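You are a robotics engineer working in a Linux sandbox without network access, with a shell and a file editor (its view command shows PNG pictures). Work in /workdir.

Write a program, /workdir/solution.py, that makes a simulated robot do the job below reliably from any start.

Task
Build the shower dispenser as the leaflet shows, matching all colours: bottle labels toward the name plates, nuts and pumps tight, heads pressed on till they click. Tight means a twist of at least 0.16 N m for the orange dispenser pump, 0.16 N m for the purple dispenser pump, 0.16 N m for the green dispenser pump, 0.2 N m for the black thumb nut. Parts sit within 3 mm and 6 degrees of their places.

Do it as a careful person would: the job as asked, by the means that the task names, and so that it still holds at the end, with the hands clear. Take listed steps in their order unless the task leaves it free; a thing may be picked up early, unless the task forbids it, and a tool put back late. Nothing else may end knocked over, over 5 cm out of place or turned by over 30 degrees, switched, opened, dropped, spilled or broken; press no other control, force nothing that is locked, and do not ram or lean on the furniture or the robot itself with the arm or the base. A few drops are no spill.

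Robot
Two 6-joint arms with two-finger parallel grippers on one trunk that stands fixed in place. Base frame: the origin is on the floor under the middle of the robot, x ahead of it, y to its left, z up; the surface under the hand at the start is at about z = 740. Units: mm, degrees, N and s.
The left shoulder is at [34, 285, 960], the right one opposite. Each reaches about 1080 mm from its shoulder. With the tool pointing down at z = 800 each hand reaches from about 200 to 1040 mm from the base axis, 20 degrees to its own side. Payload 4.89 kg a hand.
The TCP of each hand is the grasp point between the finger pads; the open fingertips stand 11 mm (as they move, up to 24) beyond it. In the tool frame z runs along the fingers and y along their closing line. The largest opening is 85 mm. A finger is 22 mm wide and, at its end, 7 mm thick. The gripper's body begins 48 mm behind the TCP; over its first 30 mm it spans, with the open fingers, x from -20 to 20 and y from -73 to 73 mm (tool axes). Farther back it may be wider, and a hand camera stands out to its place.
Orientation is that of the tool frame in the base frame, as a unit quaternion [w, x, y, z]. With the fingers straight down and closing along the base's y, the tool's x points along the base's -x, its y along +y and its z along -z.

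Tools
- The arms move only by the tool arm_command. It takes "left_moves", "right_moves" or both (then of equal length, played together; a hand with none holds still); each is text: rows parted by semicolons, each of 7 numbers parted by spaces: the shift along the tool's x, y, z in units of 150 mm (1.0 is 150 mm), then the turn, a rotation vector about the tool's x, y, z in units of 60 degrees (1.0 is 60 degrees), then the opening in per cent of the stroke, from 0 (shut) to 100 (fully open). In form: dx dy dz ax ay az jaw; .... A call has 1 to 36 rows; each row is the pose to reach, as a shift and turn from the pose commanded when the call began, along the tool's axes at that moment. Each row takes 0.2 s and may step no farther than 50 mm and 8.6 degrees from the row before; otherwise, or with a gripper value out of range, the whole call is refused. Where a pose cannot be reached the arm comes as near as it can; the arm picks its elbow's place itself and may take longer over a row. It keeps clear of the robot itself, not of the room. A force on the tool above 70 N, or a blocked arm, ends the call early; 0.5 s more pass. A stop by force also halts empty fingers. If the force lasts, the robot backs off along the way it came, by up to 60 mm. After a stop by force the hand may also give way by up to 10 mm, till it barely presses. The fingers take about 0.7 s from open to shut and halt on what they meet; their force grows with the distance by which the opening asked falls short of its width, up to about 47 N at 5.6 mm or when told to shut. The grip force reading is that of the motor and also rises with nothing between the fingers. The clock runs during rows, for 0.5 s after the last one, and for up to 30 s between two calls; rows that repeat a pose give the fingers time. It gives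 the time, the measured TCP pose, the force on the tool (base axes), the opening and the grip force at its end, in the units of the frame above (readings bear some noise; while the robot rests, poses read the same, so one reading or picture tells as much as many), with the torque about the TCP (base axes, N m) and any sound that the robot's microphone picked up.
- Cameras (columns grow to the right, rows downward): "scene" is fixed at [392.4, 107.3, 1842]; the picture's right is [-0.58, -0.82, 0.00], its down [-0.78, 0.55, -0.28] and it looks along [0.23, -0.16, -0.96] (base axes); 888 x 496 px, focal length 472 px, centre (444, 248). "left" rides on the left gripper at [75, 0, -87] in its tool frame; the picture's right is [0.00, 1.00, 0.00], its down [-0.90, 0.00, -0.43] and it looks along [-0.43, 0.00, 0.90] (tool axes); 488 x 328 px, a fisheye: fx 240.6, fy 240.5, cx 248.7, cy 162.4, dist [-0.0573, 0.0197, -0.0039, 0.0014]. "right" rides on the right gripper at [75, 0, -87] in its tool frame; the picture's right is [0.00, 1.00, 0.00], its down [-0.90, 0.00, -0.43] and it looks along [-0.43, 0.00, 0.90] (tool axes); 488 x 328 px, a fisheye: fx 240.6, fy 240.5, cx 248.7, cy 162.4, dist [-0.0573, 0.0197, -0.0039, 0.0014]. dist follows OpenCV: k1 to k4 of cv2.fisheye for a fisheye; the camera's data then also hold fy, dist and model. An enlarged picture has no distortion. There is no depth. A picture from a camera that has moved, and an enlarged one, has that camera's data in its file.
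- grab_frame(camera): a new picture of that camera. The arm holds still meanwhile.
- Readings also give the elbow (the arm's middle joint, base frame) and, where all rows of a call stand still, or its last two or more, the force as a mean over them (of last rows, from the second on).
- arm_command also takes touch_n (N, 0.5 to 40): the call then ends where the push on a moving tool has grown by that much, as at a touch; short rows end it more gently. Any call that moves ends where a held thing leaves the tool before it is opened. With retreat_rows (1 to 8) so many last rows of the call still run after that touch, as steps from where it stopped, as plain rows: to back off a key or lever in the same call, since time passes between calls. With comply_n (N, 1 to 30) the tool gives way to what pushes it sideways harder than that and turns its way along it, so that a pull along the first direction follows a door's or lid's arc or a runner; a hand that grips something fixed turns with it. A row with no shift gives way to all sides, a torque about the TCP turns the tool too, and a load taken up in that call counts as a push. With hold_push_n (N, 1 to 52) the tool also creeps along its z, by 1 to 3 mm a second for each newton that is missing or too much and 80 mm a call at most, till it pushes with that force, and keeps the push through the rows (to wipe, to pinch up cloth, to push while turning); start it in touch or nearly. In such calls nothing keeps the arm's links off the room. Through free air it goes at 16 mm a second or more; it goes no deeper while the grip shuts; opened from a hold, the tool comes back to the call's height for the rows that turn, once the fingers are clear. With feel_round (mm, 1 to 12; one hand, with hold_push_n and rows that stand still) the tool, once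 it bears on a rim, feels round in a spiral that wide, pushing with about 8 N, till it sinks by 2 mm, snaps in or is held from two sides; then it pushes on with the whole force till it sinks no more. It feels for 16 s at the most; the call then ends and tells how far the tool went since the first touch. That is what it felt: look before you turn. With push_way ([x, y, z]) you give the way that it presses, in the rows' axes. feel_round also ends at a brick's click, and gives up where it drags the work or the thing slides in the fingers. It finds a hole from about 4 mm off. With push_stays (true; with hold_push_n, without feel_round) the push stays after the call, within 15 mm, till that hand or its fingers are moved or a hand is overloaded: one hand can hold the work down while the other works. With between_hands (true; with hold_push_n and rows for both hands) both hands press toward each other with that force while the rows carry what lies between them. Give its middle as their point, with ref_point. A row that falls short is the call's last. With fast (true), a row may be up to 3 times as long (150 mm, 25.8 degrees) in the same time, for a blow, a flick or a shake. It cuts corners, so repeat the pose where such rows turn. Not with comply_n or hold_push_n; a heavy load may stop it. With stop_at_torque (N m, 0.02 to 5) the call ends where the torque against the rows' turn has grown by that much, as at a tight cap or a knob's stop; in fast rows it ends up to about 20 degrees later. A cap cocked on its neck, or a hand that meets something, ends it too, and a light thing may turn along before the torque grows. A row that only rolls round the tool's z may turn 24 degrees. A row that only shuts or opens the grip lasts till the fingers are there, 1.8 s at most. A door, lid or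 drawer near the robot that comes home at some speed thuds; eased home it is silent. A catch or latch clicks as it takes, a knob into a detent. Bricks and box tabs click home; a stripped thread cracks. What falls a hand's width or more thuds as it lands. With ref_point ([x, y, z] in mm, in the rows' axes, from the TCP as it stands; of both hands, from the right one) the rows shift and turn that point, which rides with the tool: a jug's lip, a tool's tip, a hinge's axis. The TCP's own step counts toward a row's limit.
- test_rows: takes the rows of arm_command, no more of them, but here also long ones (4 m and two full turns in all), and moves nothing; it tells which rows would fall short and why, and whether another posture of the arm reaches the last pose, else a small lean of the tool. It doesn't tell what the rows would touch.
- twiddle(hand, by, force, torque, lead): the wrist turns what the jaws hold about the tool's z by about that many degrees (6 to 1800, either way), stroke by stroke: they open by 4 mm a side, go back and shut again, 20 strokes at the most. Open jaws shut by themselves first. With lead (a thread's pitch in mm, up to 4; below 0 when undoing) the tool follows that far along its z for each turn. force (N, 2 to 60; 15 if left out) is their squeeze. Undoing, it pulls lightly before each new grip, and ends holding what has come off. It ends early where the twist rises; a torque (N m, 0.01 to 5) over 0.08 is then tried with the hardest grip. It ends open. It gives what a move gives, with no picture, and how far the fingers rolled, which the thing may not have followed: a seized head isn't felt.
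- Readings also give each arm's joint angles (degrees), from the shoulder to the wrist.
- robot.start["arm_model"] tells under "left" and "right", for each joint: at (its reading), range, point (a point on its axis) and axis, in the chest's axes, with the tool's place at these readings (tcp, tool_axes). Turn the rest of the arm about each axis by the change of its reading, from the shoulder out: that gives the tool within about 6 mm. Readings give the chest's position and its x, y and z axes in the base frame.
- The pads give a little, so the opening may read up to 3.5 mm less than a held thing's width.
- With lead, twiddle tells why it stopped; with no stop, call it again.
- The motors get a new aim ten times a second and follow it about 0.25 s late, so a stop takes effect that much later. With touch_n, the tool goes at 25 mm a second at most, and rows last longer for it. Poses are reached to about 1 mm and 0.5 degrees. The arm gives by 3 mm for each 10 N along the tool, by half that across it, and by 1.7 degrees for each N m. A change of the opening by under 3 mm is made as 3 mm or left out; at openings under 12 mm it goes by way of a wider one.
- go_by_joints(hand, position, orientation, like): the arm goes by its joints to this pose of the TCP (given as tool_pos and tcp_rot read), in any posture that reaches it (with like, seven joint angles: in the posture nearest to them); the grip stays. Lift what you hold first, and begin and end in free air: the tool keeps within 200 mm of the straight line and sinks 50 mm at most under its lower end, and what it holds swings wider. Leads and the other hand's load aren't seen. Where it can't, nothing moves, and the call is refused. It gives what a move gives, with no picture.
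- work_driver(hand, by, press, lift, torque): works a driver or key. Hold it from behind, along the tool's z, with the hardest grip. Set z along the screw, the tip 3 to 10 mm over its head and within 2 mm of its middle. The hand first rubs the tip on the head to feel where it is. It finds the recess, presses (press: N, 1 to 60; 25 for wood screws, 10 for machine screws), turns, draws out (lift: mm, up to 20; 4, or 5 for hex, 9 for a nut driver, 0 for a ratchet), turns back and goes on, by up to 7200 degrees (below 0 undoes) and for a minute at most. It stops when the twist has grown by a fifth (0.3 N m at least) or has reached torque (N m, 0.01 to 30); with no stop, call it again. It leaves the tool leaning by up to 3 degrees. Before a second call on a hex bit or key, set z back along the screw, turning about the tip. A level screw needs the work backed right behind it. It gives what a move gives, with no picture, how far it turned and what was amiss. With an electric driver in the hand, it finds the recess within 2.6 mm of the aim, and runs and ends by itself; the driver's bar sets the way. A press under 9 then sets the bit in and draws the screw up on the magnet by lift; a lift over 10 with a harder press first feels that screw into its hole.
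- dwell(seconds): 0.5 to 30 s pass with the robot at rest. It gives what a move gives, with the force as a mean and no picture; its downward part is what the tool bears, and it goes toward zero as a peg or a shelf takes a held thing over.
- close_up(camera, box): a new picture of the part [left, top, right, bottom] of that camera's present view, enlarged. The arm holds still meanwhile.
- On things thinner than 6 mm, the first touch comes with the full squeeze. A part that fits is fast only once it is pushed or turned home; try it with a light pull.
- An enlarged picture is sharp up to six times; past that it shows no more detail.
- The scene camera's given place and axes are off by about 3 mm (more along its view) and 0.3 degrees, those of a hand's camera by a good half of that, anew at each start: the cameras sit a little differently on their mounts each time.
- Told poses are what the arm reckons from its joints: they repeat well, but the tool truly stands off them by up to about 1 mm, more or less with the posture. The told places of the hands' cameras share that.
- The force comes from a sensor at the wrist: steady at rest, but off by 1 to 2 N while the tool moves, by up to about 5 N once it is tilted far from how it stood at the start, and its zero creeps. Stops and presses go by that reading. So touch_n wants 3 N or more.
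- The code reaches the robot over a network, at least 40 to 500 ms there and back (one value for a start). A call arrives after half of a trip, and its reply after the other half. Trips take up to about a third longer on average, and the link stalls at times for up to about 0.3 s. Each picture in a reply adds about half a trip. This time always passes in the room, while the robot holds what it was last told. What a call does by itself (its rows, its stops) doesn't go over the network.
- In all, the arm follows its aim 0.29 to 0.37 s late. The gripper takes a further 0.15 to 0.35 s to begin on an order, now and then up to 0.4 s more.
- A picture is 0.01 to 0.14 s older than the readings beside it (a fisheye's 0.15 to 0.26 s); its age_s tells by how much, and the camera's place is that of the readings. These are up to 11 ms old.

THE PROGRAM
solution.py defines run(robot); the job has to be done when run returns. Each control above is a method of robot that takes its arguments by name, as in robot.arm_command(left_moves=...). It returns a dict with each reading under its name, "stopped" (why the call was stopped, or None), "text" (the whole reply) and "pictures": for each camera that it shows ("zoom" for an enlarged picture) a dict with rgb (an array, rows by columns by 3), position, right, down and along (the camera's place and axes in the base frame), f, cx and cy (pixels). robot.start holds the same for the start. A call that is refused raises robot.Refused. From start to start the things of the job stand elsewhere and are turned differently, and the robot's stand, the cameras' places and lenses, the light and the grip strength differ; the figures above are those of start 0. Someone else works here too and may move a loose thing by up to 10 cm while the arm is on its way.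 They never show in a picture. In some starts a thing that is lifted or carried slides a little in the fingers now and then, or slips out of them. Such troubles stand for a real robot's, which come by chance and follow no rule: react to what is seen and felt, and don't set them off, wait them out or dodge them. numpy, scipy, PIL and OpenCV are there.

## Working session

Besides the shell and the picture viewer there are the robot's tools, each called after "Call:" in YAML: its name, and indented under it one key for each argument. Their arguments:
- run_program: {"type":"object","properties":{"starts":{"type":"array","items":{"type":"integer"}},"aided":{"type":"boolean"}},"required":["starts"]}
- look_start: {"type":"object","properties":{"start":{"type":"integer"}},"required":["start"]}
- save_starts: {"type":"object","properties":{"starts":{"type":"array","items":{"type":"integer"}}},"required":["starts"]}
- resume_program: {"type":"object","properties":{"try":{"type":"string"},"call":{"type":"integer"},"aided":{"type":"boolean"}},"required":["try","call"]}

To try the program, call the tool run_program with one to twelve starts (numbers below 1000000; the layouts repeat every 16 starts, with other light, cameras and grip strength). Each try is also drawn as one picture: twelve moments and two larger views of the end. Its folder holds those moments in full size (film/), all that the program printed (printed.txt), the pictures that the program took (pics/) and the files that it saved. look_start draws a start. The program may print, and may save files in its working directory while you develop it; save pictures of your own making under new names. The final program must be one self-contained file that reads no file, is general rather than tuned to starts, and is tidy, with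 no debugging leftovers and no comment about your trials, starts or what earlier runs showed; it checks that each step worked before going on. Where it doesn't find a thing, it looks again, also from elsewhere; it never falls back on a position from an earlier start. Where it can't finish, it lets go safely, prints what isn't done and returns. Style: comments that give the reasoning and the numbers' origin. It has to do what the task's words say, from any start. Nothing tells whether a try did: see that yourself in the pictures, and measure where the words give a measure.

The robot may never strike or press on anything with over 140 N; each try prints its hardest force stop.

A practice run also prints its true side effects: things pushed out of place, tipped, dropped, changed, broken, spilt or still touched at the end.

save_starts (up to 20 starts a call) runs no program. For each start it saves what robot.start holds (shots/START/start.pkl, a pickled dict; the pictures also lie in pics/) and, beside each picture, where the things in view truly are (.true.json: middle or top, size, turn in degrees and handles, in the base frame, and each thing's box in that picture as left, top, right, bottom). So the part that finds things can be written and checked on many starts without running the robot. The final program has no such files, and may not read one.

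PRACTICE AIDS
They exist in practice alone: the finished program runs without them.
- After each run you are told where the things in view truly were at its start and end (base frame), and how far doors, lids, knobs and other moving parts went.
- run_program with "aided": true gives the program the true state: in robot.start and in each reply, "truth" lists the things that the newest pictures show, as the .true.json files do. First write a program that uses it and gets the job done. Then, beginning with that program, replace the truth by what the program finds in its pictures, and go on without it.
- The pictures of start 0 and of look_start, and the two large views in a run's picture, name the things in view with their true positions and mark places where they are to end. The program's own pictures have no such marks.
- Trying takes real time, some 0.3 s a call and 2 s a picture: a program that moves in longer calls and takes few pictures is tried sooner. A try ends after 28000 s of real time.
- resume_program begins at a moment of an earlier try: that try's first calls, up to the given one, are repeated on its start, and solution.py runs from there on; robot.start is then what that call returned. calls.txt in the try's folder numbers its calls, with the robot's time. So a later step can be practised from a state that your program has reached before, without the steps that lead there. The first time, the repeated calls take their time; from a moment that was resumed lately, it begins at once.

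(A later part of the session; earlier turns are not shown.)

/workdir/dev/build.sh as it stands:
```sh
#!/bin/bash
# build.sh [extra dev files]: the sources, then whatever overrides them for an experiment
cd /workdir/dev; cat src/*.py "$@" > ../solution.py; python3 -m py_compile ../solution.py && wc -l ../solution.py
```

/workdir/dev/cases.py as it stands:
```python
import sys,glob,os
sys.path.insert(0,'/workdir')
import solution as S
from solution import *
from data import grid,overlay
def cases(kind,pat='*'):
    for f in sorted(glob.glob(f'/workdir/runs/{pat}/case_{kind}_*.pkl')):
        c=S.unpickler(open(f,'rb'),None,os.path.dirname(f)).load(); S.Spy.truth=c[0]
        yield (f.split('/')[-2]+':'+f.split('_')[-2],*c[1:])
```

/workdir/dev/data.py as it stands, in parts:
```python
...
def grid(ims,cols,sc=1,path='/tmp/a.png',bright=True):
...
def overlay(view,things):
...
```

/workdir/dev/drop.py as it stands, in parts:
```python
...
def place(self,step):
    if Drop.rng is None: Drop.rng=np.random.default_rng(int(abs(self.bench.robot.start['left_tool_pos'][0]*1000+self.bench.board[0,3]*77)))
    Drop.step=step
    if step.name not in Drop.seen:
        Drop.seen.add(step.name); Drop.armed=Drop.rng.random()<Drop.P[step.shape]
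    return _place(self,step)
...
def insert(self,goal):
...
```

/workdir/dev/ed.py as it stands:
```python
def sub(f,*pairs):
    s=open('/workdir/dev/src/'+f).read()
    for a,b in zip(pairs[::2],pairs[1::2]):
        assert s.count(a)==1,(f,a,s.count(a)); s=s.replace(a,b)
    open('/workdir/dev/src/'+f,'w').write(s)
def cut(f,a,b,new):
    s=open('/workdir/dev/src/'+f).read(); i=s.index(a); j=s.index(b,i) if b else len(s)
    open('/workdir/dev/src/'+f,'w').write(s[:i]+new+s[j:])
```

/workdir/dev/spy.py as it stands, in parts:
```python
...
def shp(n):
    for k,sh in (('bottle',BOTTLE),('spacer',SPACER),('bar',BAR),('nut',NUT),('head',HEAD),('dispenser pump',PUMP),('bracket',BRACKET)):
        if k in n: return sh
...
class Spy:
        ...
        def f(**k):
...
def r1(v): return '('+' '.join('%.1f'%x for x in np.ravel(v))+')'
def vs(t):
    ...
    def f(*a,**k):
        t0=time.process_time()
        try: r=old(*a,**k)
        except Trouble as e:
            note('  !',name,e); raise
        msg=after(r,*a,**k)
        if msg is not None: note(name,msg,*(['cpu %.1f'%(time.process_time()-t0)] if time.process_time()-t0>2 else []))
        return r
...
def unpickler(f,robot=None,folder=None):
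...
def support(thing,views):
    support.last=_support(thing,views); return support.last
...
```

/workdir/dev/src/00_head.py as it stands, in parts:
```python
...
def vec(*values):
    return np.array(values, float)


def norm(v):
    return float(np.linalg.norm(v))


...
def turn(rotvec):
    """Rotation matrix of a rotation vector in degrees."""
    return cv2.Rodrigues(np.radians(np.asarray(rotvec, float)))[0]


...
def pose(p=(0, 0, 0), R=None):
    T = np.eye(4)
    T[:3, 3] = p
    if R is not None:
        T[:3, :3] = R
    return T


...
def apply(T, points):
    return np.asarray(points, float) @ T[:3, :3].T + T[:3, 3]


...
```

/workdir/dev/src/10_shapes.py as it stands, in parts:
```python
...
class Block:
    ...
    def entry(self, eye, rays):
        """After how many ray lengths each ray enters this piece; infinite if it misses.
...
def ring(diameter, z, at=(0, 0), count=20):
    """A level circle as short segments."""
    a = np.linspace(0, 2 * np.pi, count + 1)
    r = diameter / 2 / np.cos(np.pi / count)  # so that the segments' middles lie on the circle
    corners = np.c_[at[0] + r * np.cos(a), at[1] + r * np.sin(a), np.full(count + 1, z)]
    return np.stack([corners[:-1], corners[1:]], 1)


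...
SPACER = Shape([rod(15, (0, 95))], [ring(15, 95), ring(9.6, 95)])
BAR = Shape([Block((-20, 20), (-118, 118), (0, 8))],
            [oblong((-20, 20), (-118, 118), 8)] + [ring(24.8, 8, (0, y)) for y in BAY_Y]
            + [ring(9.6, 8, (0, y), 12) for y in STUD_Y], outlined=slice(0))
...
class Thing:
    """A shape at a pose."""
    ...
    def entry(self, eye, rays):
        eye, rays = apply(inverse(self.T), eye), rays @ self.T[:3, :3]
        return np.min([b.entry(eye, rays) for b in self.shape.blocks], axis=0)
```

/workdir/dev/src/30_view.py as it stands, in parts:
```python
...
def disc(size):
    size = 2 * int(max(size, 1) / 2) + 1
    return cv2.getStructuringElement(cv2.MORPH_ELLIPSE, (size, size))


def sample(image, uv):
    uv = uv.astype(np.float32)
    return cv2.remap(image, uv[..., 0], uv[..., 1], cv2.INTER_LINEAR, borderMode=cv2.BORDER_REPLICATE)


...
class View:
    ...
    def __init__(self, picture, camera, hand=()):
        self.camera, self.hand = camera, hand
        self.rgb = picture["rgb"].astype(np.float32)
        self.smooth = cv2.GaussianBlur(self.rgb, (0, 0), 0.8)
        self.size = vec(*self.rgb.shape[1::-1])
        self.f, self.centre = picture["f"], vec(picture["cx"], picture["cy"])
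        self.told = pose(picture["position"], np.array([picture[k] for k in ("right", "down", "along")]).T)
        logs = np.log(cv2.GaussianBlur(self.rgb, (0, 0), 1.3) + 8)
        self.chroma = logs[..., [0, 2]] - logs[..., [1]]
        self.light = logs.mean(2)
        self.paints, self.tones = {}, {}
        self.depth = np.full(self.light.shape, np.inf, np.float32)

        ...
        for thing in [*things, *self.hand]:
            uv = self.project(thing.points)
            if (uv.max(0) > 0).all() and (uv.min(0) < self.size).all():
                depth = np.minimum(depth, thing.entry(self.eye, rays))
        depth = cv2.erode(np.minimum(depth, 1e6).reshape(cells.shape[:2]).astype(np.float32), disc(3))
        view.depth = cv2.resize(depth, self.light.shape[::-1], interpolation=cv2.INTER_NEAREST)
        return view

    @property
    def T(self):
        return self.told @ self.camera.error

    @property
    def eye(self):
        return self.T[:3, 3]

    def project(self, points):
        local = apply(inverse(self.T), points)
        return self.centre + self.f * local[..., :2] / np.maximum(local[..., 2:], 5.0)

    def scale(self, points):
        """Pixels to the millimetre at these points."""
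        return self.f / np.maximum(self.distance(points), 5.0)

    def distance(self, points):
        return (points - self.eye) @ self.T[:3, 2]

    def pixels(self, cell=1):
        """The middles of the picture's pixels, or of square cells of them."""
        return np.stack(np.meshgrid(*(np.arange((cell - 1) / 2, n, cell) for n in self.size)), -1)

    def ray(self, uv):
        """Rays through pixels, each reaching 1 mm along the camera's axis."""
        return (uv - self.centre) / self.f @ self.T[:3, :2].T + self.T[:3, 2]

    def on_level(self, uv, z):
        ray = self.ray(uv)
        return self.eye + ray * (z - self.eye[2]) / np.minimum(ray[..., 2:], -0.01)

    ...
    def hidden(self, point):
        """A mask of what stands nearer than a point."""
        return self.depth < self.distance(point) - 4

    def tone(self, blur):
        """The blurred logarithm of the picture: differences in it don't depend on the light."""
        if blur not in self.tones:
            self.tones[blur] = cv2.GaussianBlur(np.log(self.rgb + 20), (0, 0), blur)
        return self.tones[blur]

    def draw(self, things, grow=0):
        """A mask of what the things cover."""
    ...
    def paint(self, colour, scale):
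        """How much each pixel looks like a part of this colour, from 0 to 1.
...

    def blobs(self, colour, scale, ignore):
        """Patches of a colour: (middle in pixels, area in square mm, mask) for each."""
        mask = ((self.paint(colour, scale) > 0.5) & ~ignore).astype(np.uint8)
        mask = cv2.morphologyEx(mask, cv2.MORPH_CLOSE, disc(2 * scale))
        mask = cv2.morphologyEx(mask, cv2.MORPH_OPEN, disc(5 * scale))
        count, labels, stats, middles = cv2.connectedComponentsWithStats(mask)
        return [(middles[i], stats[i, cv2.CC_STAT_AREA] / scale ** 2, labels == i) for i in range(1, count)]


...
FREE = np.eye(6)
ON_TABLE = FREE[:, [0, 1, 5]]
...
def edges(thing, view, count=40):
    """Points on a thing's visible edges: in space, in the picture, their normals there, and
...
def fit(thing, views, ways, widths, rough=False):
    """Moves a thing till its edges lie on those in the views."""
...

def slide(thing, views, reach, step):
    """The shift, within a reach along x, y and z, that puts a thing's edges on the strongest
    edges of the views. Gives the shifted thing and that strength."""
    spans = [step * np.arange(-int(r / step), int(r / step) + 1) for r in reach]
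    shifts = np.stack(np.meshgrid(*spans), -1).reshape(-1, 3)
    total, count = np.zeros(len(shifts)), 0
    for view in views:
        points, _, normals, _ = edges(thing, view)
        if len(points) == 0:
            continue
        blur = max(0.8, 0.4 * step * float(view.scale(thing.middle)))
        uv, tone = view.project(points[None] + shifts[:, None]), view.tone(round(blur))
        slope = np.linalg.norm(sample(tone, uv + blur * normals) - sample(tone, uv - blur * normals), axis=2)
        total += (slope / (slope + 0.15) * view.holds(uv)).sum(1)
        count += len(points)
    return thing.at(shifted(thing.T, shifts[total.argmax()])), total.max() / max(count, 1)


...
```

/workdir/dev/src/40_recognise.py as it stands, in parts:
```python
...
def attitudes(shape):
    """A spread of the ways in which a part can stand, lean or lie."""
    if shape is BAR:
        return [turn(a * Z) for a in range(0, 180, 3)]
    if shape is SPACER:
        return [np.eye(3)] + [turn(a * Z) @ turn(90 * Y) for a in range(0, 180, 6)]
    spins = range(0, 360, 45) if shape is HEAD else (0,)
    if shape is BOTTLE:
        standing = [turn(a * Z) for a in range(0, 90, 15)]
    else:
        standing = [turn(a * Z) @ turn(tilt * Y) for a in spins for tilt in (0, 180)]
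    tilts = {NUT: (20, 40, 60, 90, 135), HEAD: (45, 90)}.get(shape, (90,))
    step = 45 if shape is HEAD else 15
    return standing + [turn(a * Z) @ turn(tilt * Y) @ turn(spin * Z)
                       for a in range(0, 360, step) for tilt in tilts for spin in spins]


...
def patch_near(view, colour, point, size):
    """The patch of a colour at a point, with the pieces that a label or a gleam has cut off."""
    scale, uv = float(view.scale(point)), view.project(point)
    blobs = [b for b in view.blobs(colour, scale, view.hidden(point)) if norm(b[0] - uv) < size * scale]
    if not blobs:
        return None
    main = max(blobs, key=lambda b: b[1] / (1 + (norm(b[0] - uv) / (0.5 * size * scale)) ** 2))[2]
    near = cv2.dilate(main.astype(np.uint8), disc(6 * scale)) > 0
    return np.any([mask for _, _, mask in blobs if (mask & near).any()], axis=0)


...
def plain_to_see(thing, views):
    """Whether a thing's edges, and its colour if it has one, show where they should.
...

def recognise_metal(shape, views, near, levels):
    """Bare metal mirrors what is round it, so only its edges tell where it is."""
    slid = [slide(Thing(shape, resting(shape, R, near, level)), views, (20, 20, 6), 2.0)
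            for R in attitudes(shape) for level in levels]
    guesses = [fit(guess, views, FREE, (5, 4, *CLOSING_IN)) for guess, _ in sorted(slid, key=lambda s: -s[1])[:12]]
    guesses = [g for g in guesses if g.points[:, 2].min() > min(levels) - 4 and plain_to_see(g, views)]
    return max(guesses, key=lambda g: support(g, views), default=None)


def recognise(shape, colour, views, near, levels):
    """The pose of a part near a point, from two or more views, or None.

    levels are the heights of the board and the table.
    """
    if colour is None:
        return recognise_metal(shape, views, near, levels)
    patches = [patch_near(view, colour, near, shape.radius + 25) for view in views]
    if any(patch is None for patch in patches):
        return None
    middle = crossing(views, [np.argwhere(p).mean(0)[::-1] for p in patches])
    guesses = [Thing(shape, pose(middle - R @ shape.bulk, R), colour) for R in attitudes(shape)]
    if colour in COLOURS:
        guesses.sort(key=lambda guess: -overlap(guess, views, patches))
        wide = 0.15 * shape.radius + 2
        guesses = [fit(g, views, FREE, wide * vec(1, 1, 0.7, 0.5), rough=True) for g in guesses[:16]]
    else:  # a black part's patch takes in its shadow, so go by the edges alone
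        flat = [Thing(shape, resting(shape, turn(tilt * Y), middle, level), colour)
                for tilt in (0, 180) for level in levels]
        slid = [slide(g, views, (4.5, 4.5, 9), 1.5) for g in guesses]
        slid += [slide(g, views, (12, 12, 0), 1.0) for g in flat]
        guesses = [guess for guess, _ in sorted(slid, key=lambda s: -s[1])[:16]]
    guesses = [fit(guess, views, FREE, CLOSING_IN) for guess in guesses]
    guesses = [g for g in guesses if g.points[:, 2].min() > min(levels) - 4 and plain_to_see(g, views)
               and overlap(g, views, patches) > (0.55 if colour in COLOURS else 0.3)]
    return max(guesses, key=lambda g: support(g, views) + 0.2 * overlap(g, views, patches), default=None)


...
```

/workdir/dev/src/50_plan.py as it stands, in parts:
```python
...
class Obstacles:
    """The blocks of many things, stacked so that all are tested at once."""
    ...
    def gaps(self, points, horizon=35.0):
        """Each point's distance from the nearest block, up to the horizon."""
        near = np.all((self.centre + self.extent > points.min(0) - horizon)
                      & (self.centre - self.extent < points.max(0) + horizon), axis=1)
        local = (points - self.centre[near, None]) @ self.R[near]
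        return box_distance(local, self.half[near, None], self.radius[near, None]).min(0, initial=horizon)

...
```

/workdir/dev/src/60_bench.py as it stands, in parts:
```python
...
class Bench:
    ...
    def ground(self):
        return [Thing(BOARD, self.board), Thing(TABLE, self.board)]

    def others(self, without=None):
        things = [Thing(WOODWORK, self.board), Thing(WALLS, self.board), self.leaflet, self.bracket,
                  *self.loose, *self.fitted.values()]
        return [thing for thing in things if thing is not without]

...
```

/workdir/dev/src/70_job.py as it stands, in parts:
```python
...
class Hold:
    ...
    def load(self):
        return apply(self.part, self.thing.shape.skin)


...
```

View /tmp/a.png

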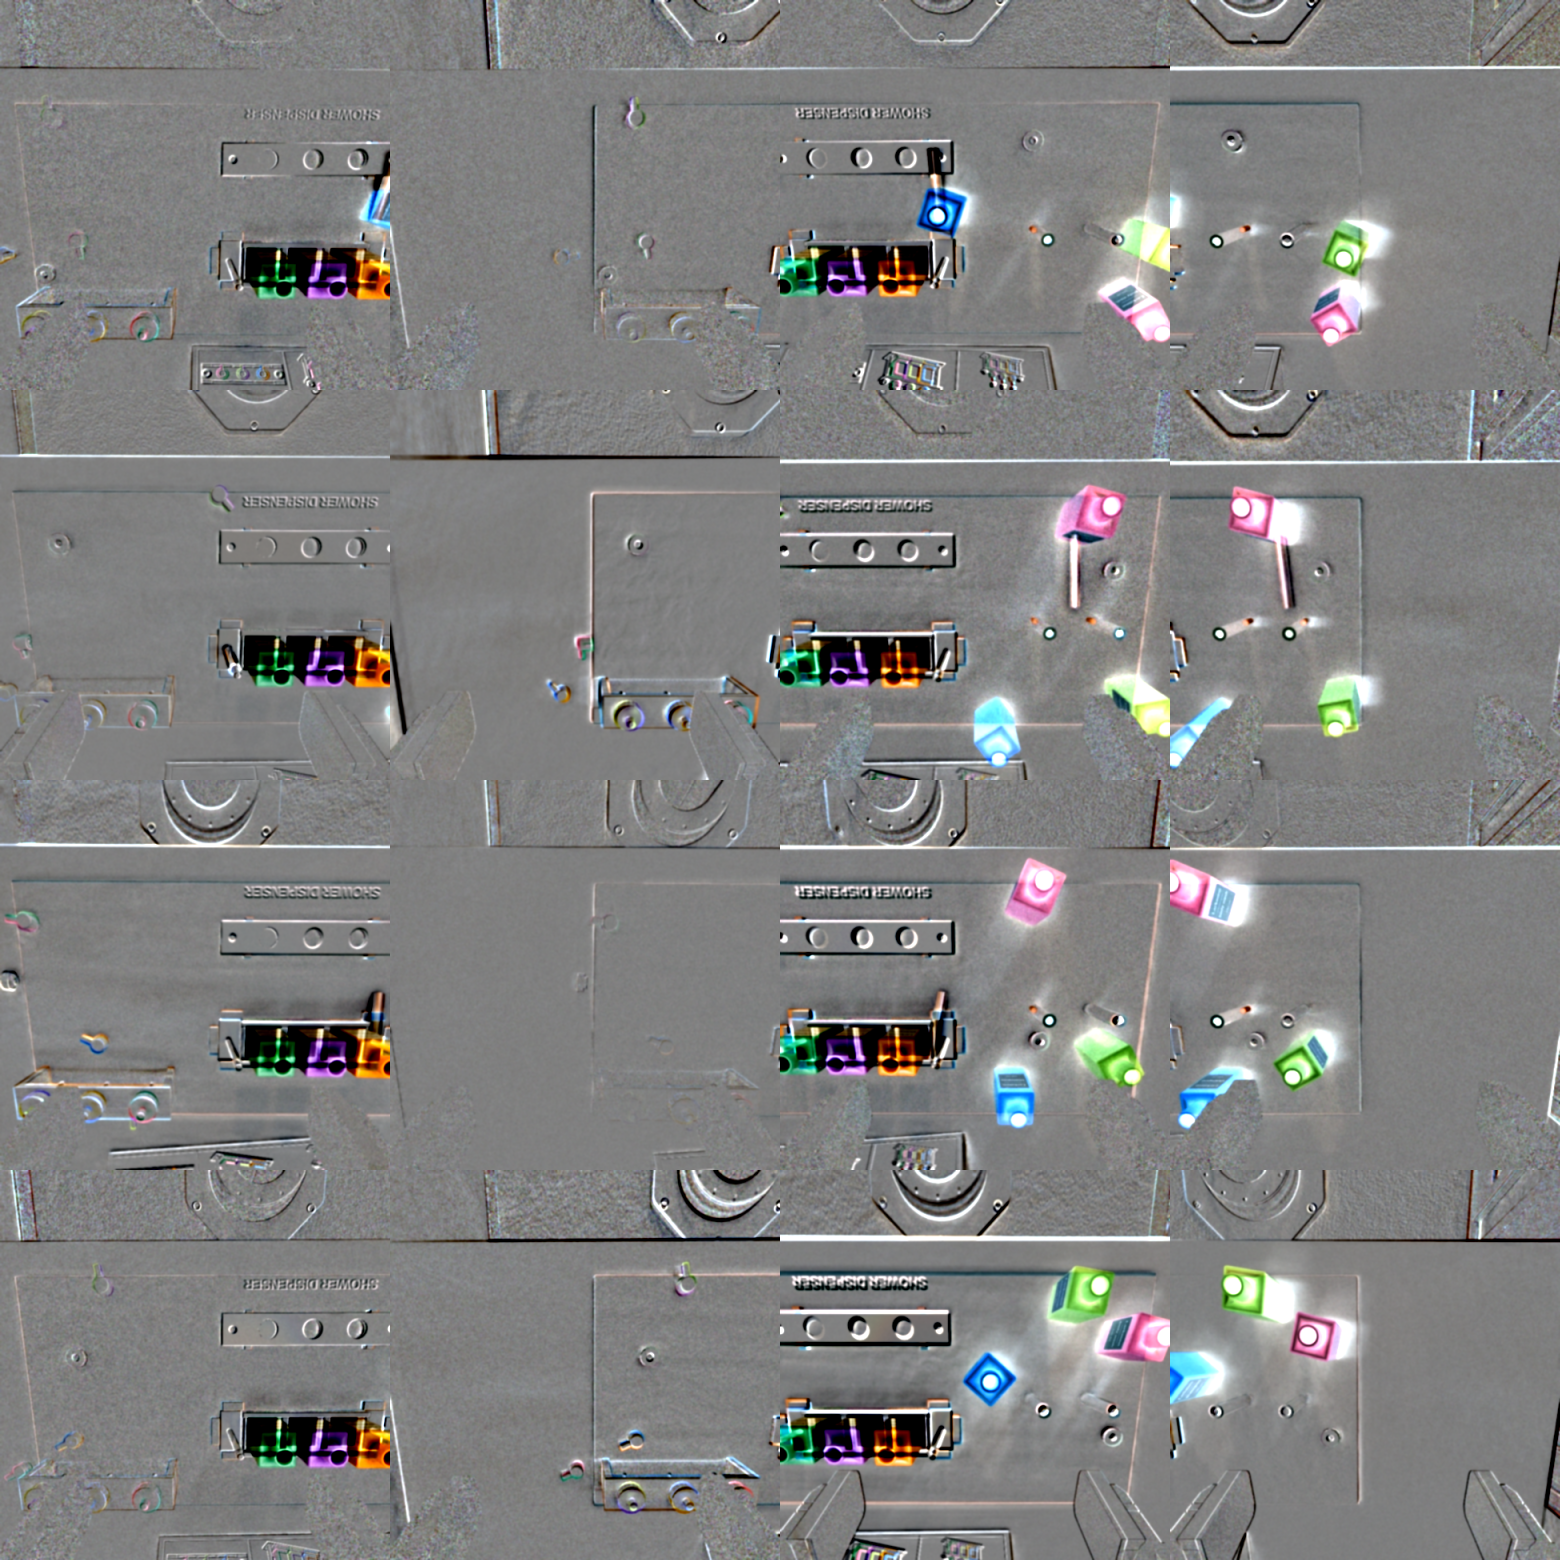

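```bash
cd /workdir/dev; cp -r src /tmp/src_before_drops; cat > /tmp/e.py <<'E'
from ed import *
cut('30_view.py','        self.depth = np.full(self.light.shape, np.inf, np.float32)','    @property\n    def T(self)','''        self.screen = self.depth = np.full(self.light.shape, np.inf, np.float32)

    def depths(self, things):
        """For each pixel, the distance of the nearest of these things."""
        cells = self.pixels(4)
        rays = self.ray(cells).reshape(-1, 3)
        depth = np.full(len(rays), 1e6)
        for thing in things:
            uv = self.project(thing.points)
            if (uv.max(0) > 0).all() and (uv.min(0) < self.size).all():
                depth = np.minimum(depth, thing.entry(self.eye, rays))
        depth = cv2.erode(depth.reshape(cells.shape[:2]).astype(np.float32), disc(3))
        return cv2.resize(depth, self.light.shape[::-1], interpolation=cv2.INTER_NEAREST)

    def behind(self, things, ground=()):
        """This view with the hand and these things standing in it, where they may hide others."""
        view = copy.copy(self)
        view.screen = self.depths([*things, *self.hand])
        view.depth = np.minimum(view.screen, self.depths(ground))
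        return view

''')
sub('30_view.py','return self.depth < self.distance(point) - 4','return self.screen < self.distance(point) - 4',
'''    def blobs(self, colour, scale, ignore):
        """Patches of a colour: (middle in pixels, area in square mm, mask) for each."""
        mask = ((self.paint(colour, scale) > 0.5) & ~ignore).astype(np.uint8)
        mask = cv2.morphologyEx(mask, cv2.MORPH_CLOSE, disc(2 * scale))
        mask = cv2.morphologyEx(mask, cv2.MORPH_OPEN, disc(5 * scale))
        count, labels, stats, middles = cv2.connectedComponentsWithStats(mask)
        return [(middles[i], stats[i, cv2.CC_STAT_AREA] / scale ** 2, labels == i) for i in range(1, count)]
''','''    def changes(self, earlier, level):
        """A mask of what differs from an earlier view that was taken from about the same place."""
        before = sample(earlier.tone(1), earlier.project(self.on_level(self.pixels(), level)))
        now = self.tone(1) - np.median(self.tone(1) - before, (0, 1))  # the exposure varies
        # What stands over that level is up to a pixel out of register.
        beyond = np.maximum(now - cv2.dilate(before, disc(3)), cv2.erode(before, disc(3)) - now)
        return beyond.max(2) > 0.09


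def blobs(mask, scale, gap=2):
    """A mask's solid patches, joined over gaps (mm): (middle, area in square mm, mask) for each."""
    mask = cv2.morphologyEx(mask.astype(np.uint8), cv2.MORPH_CLOSE, disc(gap * scale))
    mask = cv2.morphologyEx(mask, cv2.MORPH_OPEN, disc(5 * scale))
    count, labels, stats, middles = cv2.connectedComponentsWithStats(mask)
    return [(middles[i], stats[i, cv2.CC_STAT_AREA] / scale ** 2, labels == i) for i in range(1, count)]
''')
cut('30_view.py','def slide(thing','    total, count =','''def lattice(reach, step):
    """Shifts within a reach along x, y and z."""
    spans = [step * np.arange(-int(r / step), int(r / step) + 1) for r in reach]
    return np.stack(np.meshgrid(*spans), -1).reshape(-1, 3)


def slide(thing, views, reach, step):
    return best_shift(thing, views, lattice(reach, step), step)


def best_shift(thing, views, shifts, step):
    """The one of these shifts, a step apart, that puts a thing's edges on the strongest edges
    of the views. Gives the shifted thing and that strength."""
''')
sub('40_recognise.py','''    blobs = [b for b in view.blobs(colour, scale, view.hidden(point)) if norm(b[0] - uv) < size * scale]
    if not blobs:
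        return None
    main = max(blobs, key''','''    painted = (view.paint(colour, scale) > 0.5) & ~view.hidden(point)
    pieces = [b for b in blobs(painted, scale) if norm(b[0] - uv) < size * scale]
    if not pieces:
        return None
    main = max(pieces, key''','for _, _, mask in blobs if','for _, _, mask in pieces if',
'''    if shape is BAR:
        return [turn(a * Z) for a in range(0, 180, 3)]
    if shape is SPACER:
        return [np.eye(3)] + [turn(a * Z) @ turn(90 * Y) for a in range(0, 180, 6)]
''','')
cut('40_recognise.py','def recognise_metal','    patches = [patch_near','''def relief(things, near, reach):
    """A function that gives the height of the things' top under points near a point."""
    cells = near * (1, 1, 0) + lattice((reach, reach, 0), 1.5)
    eye = vec(*near[:2], 1e5)  # so far up that its rays fall straight
    things = [t for t in things if Obstacles([t]).gaps(near[None], 2 * reach)[0] < 2 * reach]
    shares = np.min([t.entry(eye, cells - eye) for t in things] + [np.ones(len(cells))], axis=0)
    heights = (eye[2] * (1 - shares)).reshape(round(len(cells) ** 0.5), -1).astype(np.float32)
    return lambda points: cv2.remap(heights, ((points[..., :2] - cells[0, :2]) / 1.5).astype(np.float32), None,
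                                    cv2.INTER_NEAREST, borderMode=cv2.BORDER_REPLICATE)


def ways_to_lie(shape, near, things, step):
    """How a spacer or the bar can lie on and against things: (attitude, places of its middle).

    For each heading and place, it leans the way that lets its middle come lowest.
    """
    height_under = relief(things, near, 45 + shape.radius)
    spots = near * (1, 1, 0) + lattice((45, 45, 0), step)
    if shape is BAR:
        points = lattice((20, 117, 0), 6.5) - 4 * Z
        leans = [turn(pitch * X) @ turn(roll * Y) for pitch in (0, 3, -3, 7, -7, 13, -13, 20, -20, 28, -28)
                 for roll in (0, 15, -15, 33, -33, 52, -52, 75, -75)]
    else:
        points = np.vstack([ring(15, z, count=12)[:, 0] for z in np.linspace(-47.5, 47.5, 20)])
        leans = [turn((90 + side * pitch) * X) for pitch in (0, *range(4, 40, 4), 45, 52, 60, 70) for side in (1, -1)]
        yield np.eye(3), spots + np.outer(height_under((spots[:, None] + points[:12])).max(1) + 47.5, Z)
    for yaw in range(0, 180, 3 if shape is BAR else 5):
        attitudes = [turn(yaw * Z) @ lean for lean in leans]
        levels = np.array([(height_under(spots[:, None] + points @ R.T) - points @ R[2]).max(1) for R in attitudes])
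        for k in np.unique(levels.argmin(0)):
            yield attitudes[k], (spots + np.outer(levels[k], Z))[levels.argmin(0) == k]


def recognise_metal(shape, views, near, things):
    """Bare metal mirrors what is round it, so only its edges tell where it is. A gleam or a
    shadow can pass for one, but then the part would hover or be sunk into something."""
    slid = [best_shift(Thing(shape, pose(near - R @ shape.bulk, R)), views, places - near, 2.5)
            for R, places in ways_to_lie(shape, near, things, 2.5)]
    guesses = [fit(guess, views, ways, (2.5, 2, 1.5, 1.2, 1, 1))
               for guess, _ in sorted(slid, key=lambda s: -s[1])[:25] for ways in (ON_TABLE, FREE)]
    obstacles = Obstacles(things)
    return max((g for g in guesses if plain_to_see(g, views)), default=None,
               key=lambda g: support(g, views) - 0.04 * abs(obstacles.gaps(apply(g.T, shape.skin), 5.0).min()))


def recognise(shape, colour, views, near, things):
    """The pose of a part near a point, from two or more views, or None.

    things are what it may lie on, the board and the table first.
    """
    if colour is None:
        return recognise_metal(shape, views, near, things)
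    levels = [t.points[:, 2].max() for t in things[:2]]
''')
E
python3 /tmp/e.py
sed -i 's/np.minimum(o.depth\[2::4,2::4\],6e4).astype(.f2.))/np.minimum(np.dstack([o.depth,o.screen])[2::4,2::4],6e4).astype("f2"))/; s/v.depth=cv2.resize(depth.astype(.f4.),v.light.shape\[::-1\],interpolation=cv2.INTER_NEAREST);/d=cv2.resize(depth.astype("f4"),v.light.shape[::-1],interpolation=cv2.INTER_NEAREST); v.depth,v.screen=(d,d) if d.ndim==2 else (d[...,0],d[...,1]);/' spy.py; grep -c "o.screen\|v.screen" spy.py; ./build.sh spy.py hooks.py
cat > t_metal.py <<'E'
import sys,time; sys.path.insert(0,'/workdir/dev')
from cases import *
def state(tag):
    d,n=tag.split(':'); d='/workdir/runs/'+d
    k=max(int(f.split('_')[-1][:-4]) for f in glob.glob(d+'/state_*.pkl') if int(f.split('_')[-1][:-4])<=int(n))
    return S.unpickler(open(f'{d}/state_{k}.pkl','rb'),None,d).load()
if __name__=='__main__':
  ims=[]; S.case=lambda *a:None; S.note=lambda *a:None; seen=set()
  for tag,s,c,v,n,l,r in cases('rec',sys.argv[1]):
    if c is None and (tag.split(':')[0],tuple(np.round(n[:2]/30))) not in seen:
        seen.add((tag.split(':')[0],tuple(np.round(n[:2]/30))))
        if isinstance(l[0],Thing): things=l
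        else:
            b=state(tag).bench; others=[t for t in b.others() if not(t.shape is s and t in b.loose)]; things=b.ground()+others
            v=[x.behind(others,b.ground()) for x in v]
        t0=time.time(); x=recognise_metal(s,v,n,things)
        tr=[(t['centre'],t['tilt']) for t in S.Spy.truth if S.shp(t['name']) is s and norm(n-t['centre'])<130]
        print(len(ims)//2 if x else '-',tag,S.r1(n),S.vs(x),x and round(support(x,v),2),x and round(Obstacles(things).gaps(apply(x.T,s.skin)).min(),1),'%.0fs'%(time.time()-t0),tr if not x else '',flush=True)
        if x: ims+=[overlay(y,[x]) for y in v[:2]]
  grid(ims[:30],6,0.55)
E
python3 t_metal.py '012_*'
```

```text
2
2178 ../solution.pyTraceback (most recent call last):
  File "/tmp/e.py", line 1, in <module>
    from ed import *
ModuleNotFoundError: No module named 'ed'
Traceback (most recent call last):
  File "/workdir/dev/t_metal.py", line 15, in <module>
    v=[x.behind(others,b.ground()) for x in v]
       ~~~~~~~~^^^^^^^^^^^^^^^^^^^
TypeError: View.behind() takes 2 positional arguments but 3 were given
```

```bash
cd /workdir/dev; PYTHONPATH=. python3 /tmp/e.py && ./build.sh spy.py hooks.py && timeout 560 python3 t_metal.py '012_*'
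```

```text
2234 ../solution.py
- 012_start32:0330 (635.4 141.1 795.8) None None None 9s [([635.0, 220.0, 796.0], 0)]
- 012_start33:0347 (540.1 -39.9 764.9) None None None 59s []
0 012_start33:0352 (670.9 -39.5 860.9) -bar (644.2 -48.7 774.6) yaw 0.2 tilt 75.0 | err (-24.8 -7.7 -91.4) dyaw 0.2 ttilt 53 0.73 -2.4 58s 
- 012_start33:0369 (678.7 -40.2 752.9) None None None 57s [([669.0, -41.0, 866.0], 53)]
- 012_start34:0345 (585.7 189.8 796.4) None None None 10s [([585.0, 270.0, 796.0], 0), ([594.0, 113.0, 796.0], 0)]
1 012_start34:0349 (596.8 114.3 790.2) -spacer (594.2 114.1 796.3) yaw 14.4 tilt 0.0 | err (0.2 1.1 0.3) ttilt 0 0.64 -0.1 10s 
- 012_start34:0475 (490.0 -39.9 764.9) None None None 57s [([579.0, -42.0, 759.0], 163)]
2 012_start34:0480 (584.5 -45.6 763.6) -bar (579.2 -41.7 758.6) yaw 179.8 tilt 16.7 | err (0.2 0.3 -0.4) dyaw -0.2 ttilt 163 0.79 0.1 56s 
- 012_start37:0276 (736.1 239.9 796.8) None None None 10s [([735.0, 320.0, 796.0], 0), ([743.0, 185.0, 796.0], 0)]
3 012_start37:0280 (746.3 189.5 794.1) -spacer (743.1 184.8 796.6) yaw 5.5 tilt 0.0 | err (0.1 -0.2 0.6) ttilt 0 0.67 -0.2 10s 
4 012_start37:0315 (761.8 162.0 762.9) -spacer (764.3 163.6 761.6) yaw 21.1 tilt 83.5 | err (-0.7 0.6 0.6) ttilt 96 0.73 -0.5 10s 
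5 012_start37:0412 (626.2 219.7 793.6) -spacer (646.7 230.6 756.9) yaw 119.2 tilt 90.0 | err (-0.3 -2.4 0.9) ttilt 90 0.59 0.1 10s 
6 012_start38:0298 (635.1 189.8 796.4) -spacer (680.2 219.9 759.0) yaw 21.1 tilt 93.4 | err (-6.8 -2.1 3.0) ttilt 90 0.59 -0.2 9s 
- 012_start38:0302 (635.2 269.8 796.4) None None None 10s [([687.0, 222.0, 756.0], 90)]
7 012_start38:0306 (685.6 220.0 752.1) -spacer (687.0 221.9 756.5) yaw 14.9 tilt 90.0 | err (0.0 -0.1 0.5) ttilt 90 0.72 0.1 10s 
- 012_start40:0256 (584.5 339.8 796.2) None None None 10s [([585.0, 420.0, 796.0], 0)]
8 012_start40:0266 (607.3 199.7 770.6) -spacer (606.8 205.7 772.7) yaw 81.4 tilt 68.7 | err (-0.2 0.7 -0.3) ttilt 69 0.74 -0.2 10s 
- 012_start41:0333 (584.5 190.0 796.2) None None None 10s [([585.0, 270.0, 796.0], 0), ([573.0, 186.0, 808.0], 16)]
- 012_start42:0317 (734.5 190.3 796.7) None None None 10s [([735.0, 270.0, 796.0], 0), ([760.0, 121.0, 796.0], 0)]
9 012_start42:0321 (757.3 120.3 793.7) -spacer (760.1 121.4 796.9) yaw 5.1 tilt 0.3 | err (0.1 0.4 0.9) ttilt 0 0.69 0.2 10s 
- 012_start44:0252 (735.6 189.8 796.5) None None None 10s [([735.0, 270.0, 796.0], 0)]
10 012_start44:0256 (681.9 51.0 773.4) -spacer (675.3 57.6 770.7) yaw 85.4 tilt 108.8 | err (-0.7 0.6 -0.3) ttilt 72 0.71 -0.7 10s 
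11 012_start44:0307 (649.5 148.6 751.4) -spacer (644.9 153.0 756.6) yaw 165.0 tilt 90.0 | err (-1.1 1.0 0.6) ttilt 90 0.64 0.1 10s 
- 012_start45:0282 (735.6 189.9 796.0) None None None 10s [([668.0, 243.0, 756.0], 90)]
- 012_start45:0286 (735.5 269.9 796.0) None None None 9s [([668.0, 243.0, 756.0], 90)]
12 012_start45:0290 (665.4 246.3 761.9) -spacer (668.8 246.5 756.2) yaw 90.3 tilt 90.0 | err (0.8 3.5 0.2) ttilt 90 0.56 0.1 9s 
13 012_start46:0274 (584.8 190.2 796.4) -spacer (625.9 217.7 758.2) yaw 149.9 tilt 90.6 | err (-11.1 -19.3 2.2) ttilt 90 0.55 -1.2 10s 
14 012_start46:0278 (584.6 270.2 796.4) -spacer (629.3 240.5 760.1) yaw 143.4 tilt 94.4 | err (-7.7 3.5 4.1) ttilt 90 0.6 0.1 10s 
15 012_start46:0282 (636.5 236.2 757.4) -spacer (634.3 238.2 756.5) yaw 153.8 tilt 90.0 | err (-2.7 1.2 0.5) ttilt 90 0.59 0.1 10s 
```

View /tmp/a.png

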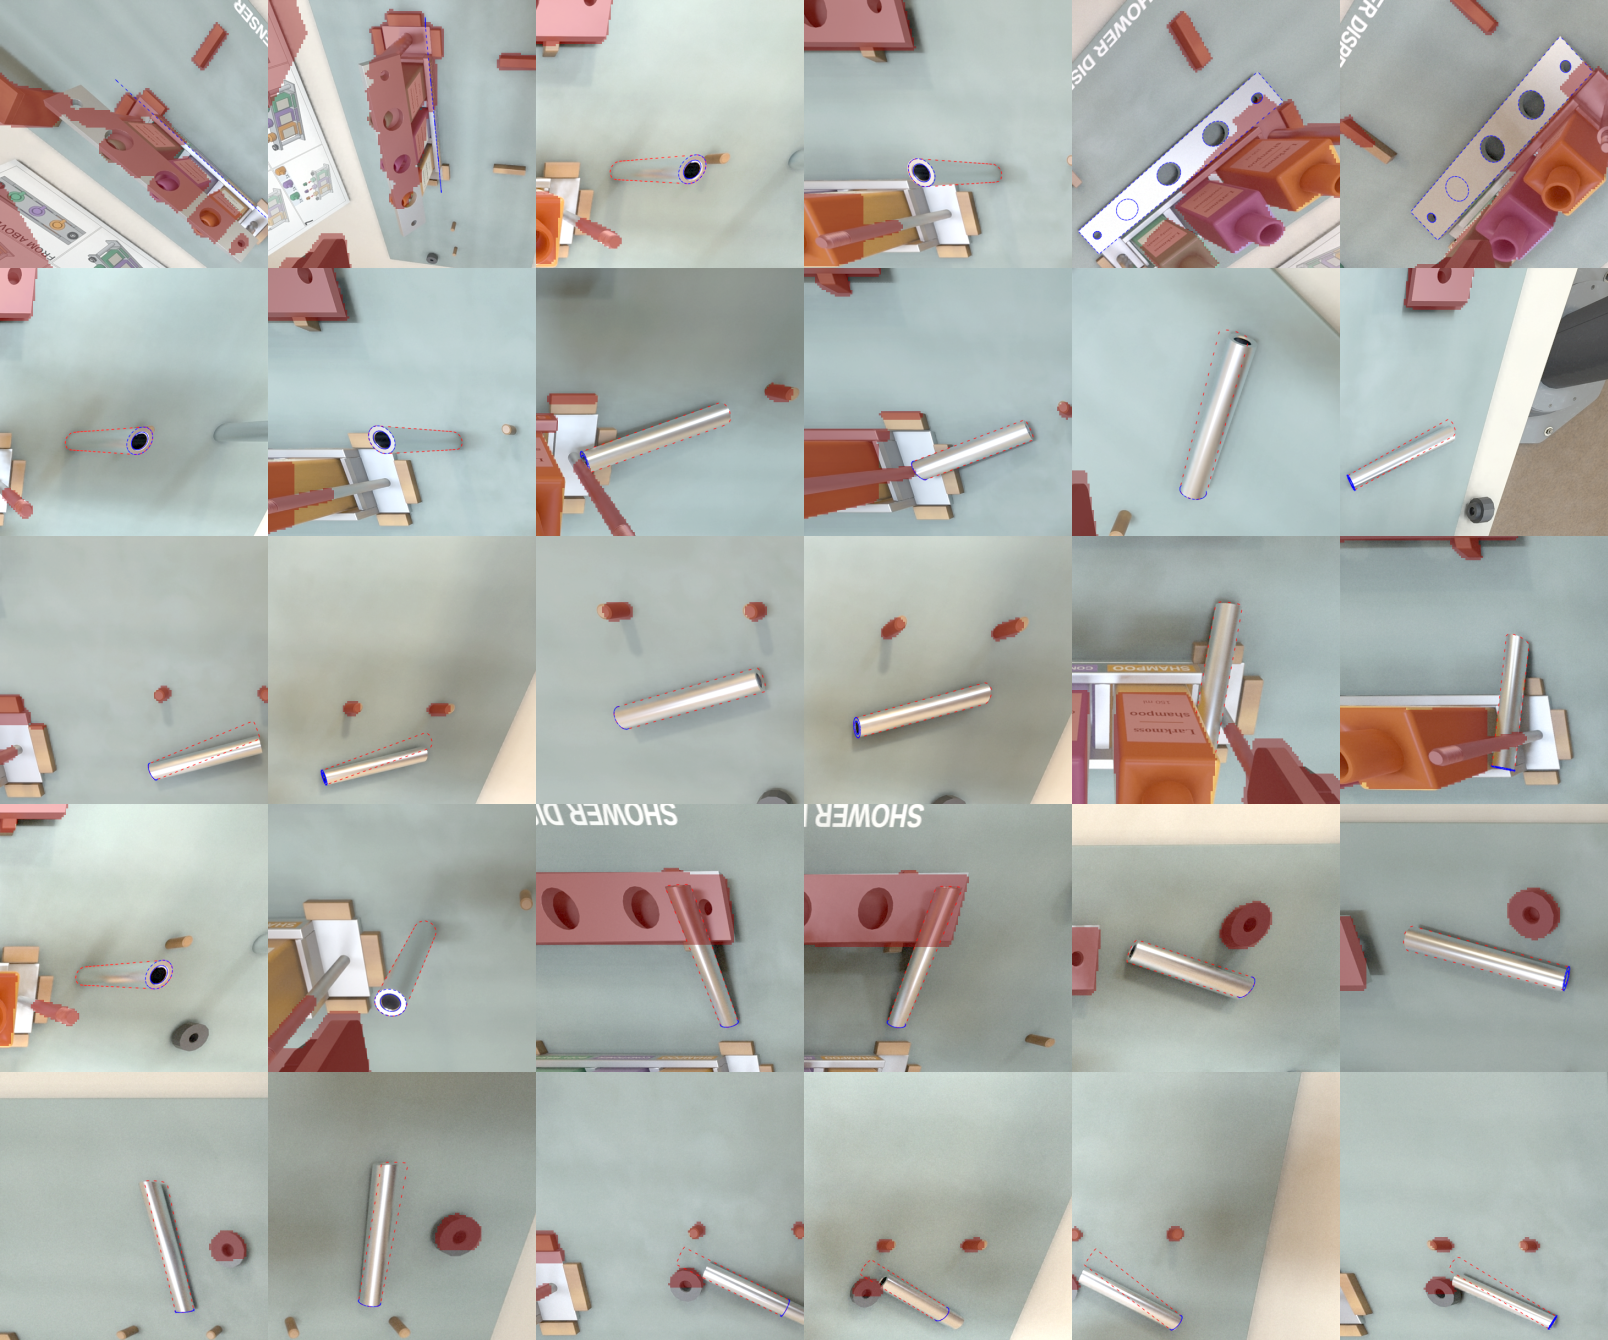

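```bash
cd /workdir/dev; cat > /tmp/e.py <<'E'
from ed import *
cut('40_recognise.py','def recognise_metal','def recognise(shape','''def gleam_on(thing, view):
    """How much brighter a thing is than what lies close round it."""
    inside = view.draw([thing])
    around = view.draw([thing], 5 * view.scale(thing.middle)) & ~inside
    return view.light[inside].mean() - view.light[around].mean() if inside.any() and around.any() else 0.0


def recognise_metal(shape, views, near, things):
    """Bare metal mirrors what is round it, so its edges have to tell where it is.

    A gleam or a shadow can pass for an edge. A fit that is misled by one tends to hover or to
    sink into something, or it leaves part of the gleam outside.
    """
    step, bare, obstacles = 4.0 if shape is BAR else 2.5, [view.behind([]) for view in views], Obstacles(things)
    slid = [best_shift(Thing(shape, pose(near - R @ shape.bulk, R)), bare, places - near, step)
            for R, places in ways_to_lie(shape, near, things, step)]
    guesses = [fit(guess, views, ways, step * vec(1, 0.8, 0.6, 0.5, 0.4, 0.3))
               for guess, _ in sorted(slid, key=lambda s: -s[1])[:25] for ways in (ON_TABLE, FREE)]

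    def in_sight(guess):
        return sum(len(edges(guess, v)[0]) for v in views) / max(sum(len(edges(guess, v)[0]) for v in bare), 1)

    def merit(guess):
        gap = obstacles.gaps(apply(guess.T, shape.skin), 5.0).min()
        gleam = np.mean([gleam_on(guess, view) for view in views])
        return support(guess, views) + GLEAM * gleam + 0.3 * in_sight(guess) - 0.04 * abs(gap)

    return max((g for g in guesses if in_sight(g) > 0.5 and plain_to_see(g, views)), key=merit, default=None)


GLEAM = 1.0
''')
sub('40_recognise.py','points = lattice((20, 117, 0), 6.5) - 4 * Z','points = lattice((1, 13, 0), 1) * (20, 9, 0) - 4 * Z')
E
PYTHONPATH=. python3 /tmp/e.py && ./build.sh spy.py hooks.py && timeout 560 python3 t_metal.py '012_*' | grep -v "^- .*796.0\], 0)\]$"
```

```text
2253 ../solution.py
- 012_start33:0347 (540.1 -39.9 764.9) None None None 8s []
0 012_start33:0352 (670.9 -39.5 860.9) -bar (648.3 -44.3 777.1) yaw 0.2 tilt 61.8 | err (-20.7 -3.3 -88.9) dyaw 0.2 ttilt 53 0.59 -3.4 10s 
- 012_start33:0369 (678.7 -40.2 752.9) None None None 10s [([669.0, -41.0, 866.0], 53)]
1 012_start34:0349 (596.8 114.3 790.2) -spacer (594.3 114.0 796.9) yaw 12.1 tilt 0.1 | err (0.3 1.0 0.9) ttilt 0 0.66 0.5 10s 
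- 012_start34:0475 (490.0 -39.9 764.9) None None None 9s [([579.0, -42.0, 759.0], 163)]
2 012_start34:0480 (584.5 -45.6 763.6) -bar (579.2 -41.7 758.6) yaw -0.2 tilt 16.7 | err (0.2 0.3 -0.4) dyaw -0.2 ttilt 163 0.79 0.1 9s 
3 012_start37:0280 (746.3 189.5 794.1) -spacer (743.1 185.0 796.9) yaw -0.3 tilt 0.1 | err (0.1 -0.0 0.9) ttilt 0 0.66 0.1 10s 
4 012_start37:0315 (761.8 162.0 762.9) -spacer (764.3 163.6 761.6) yaw 20.2 tilt 83.5 | err (-0.7 0.6 0.6) ttilt 96 0.73 -0.5 10s 
5 012_start37:0412 (626.2 219.7 793.6) -spacer (647.5 229.3 762.3) yaw 124.5 tilt 96.9 | err (0.5 -3.7 6.3) ttilt 90 0.59 -0.1 9s 
6 012_start38:0298 (635.1 189.8 796.4) -spacer (680.2 219.8 759.0) yaw 22.4 tilt 93.3 | err (-6.8 -2.2 3.0) ttilt 90 0.59 -0.0 10s 
- 012_start38:0302 (635.2 269.8 796.4) None None None 10s [([687.0, 222.0, 756.0], 90)]
7 012_start38:0306 (685.6 220.0 752.1) -spacer (687.0 222.0 756.5) yaw 14.9 tilt 90.0 | err (0.0 -0.0 0.5) ttilt 90 0.72 0.1 10s 
8 012_start40:0266 (607.3 199.7 770.6) -spacer (606.8 205.7 772.8) yaw 81.0 tilt 68.7 | err (-0.2 0.7 -0.2) ttilt 69 0.74 -0.2 11s 
- 012_start41:0333 (584.5 190.0 796.2) None None None 10s [([585.0, 270.0, 796.0], 0), ([573.0, 186.0, 808.0], 16)]
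9 012_start42:0321 (757.3 120.3 793.7) -spacer (760.1 121.4 796.8) yaw 5.1 tilt 0.3 | err (0.1 0.4 0.8) ttilt 0 0.69 0.1 10s 
10 012_start44:0256 (681.9 51.0 773.4) -spacer (675.3 57.6 770.8) yaw 85.5 tilt 108.7 | err (-0.7 0.6 -0.2) ttilt 72 0.71 -0.6 10s 
11 012_start44:0307 (649.5 148.6 751.4) -spacer (645.6 152.6 756.6) yaw 163.7 tilt 90.0 | err (-0.4 0.6 0.6) ttilt 90 0.69 0.1 11s 
- 012_start45:0282 (735.6 189.9 796.0) None None None 10s [([668.0, 243.0, 756.0], 90)]
- 012_start45:0286 (735.5 269.9 796.0) None None None 10s [([668.0, 243.0, 756.0], 90)]
12 012_start45:0290 (665.4 246.3 761.9) -spacer (668.9 243.8 756.2) yaw 99.6 tilt 90.0 | err (0.9 0.8 0.2) ttilt 90 0.53 0.1 10s 
13 012_start46:0274 (584.8 190.2 796.4) -spacer (625.9 217.6 758.1) yaw 149.2 tilt 90.2 | err (-11.1 -19.4 2.1) ttilt 90 0.55 -1.4 10s 
14 012_start46:0278 (584.6 270.2 796.4) -spacer (629.6 226.8 761.3) yaw 143.1 tilt 93.2 | err (-7.4 -10.2 5.3) ttilt 90 0.55 -0.5 10s 
15 012_start46:0282 (636.5 236.2 757.4) -spacer (636.3 237.1 756.5) yaw 151.1 tilt 90.0 | err (-0.7 0.1 0.5) ttilt 90 0.57 0.1 13s 
```

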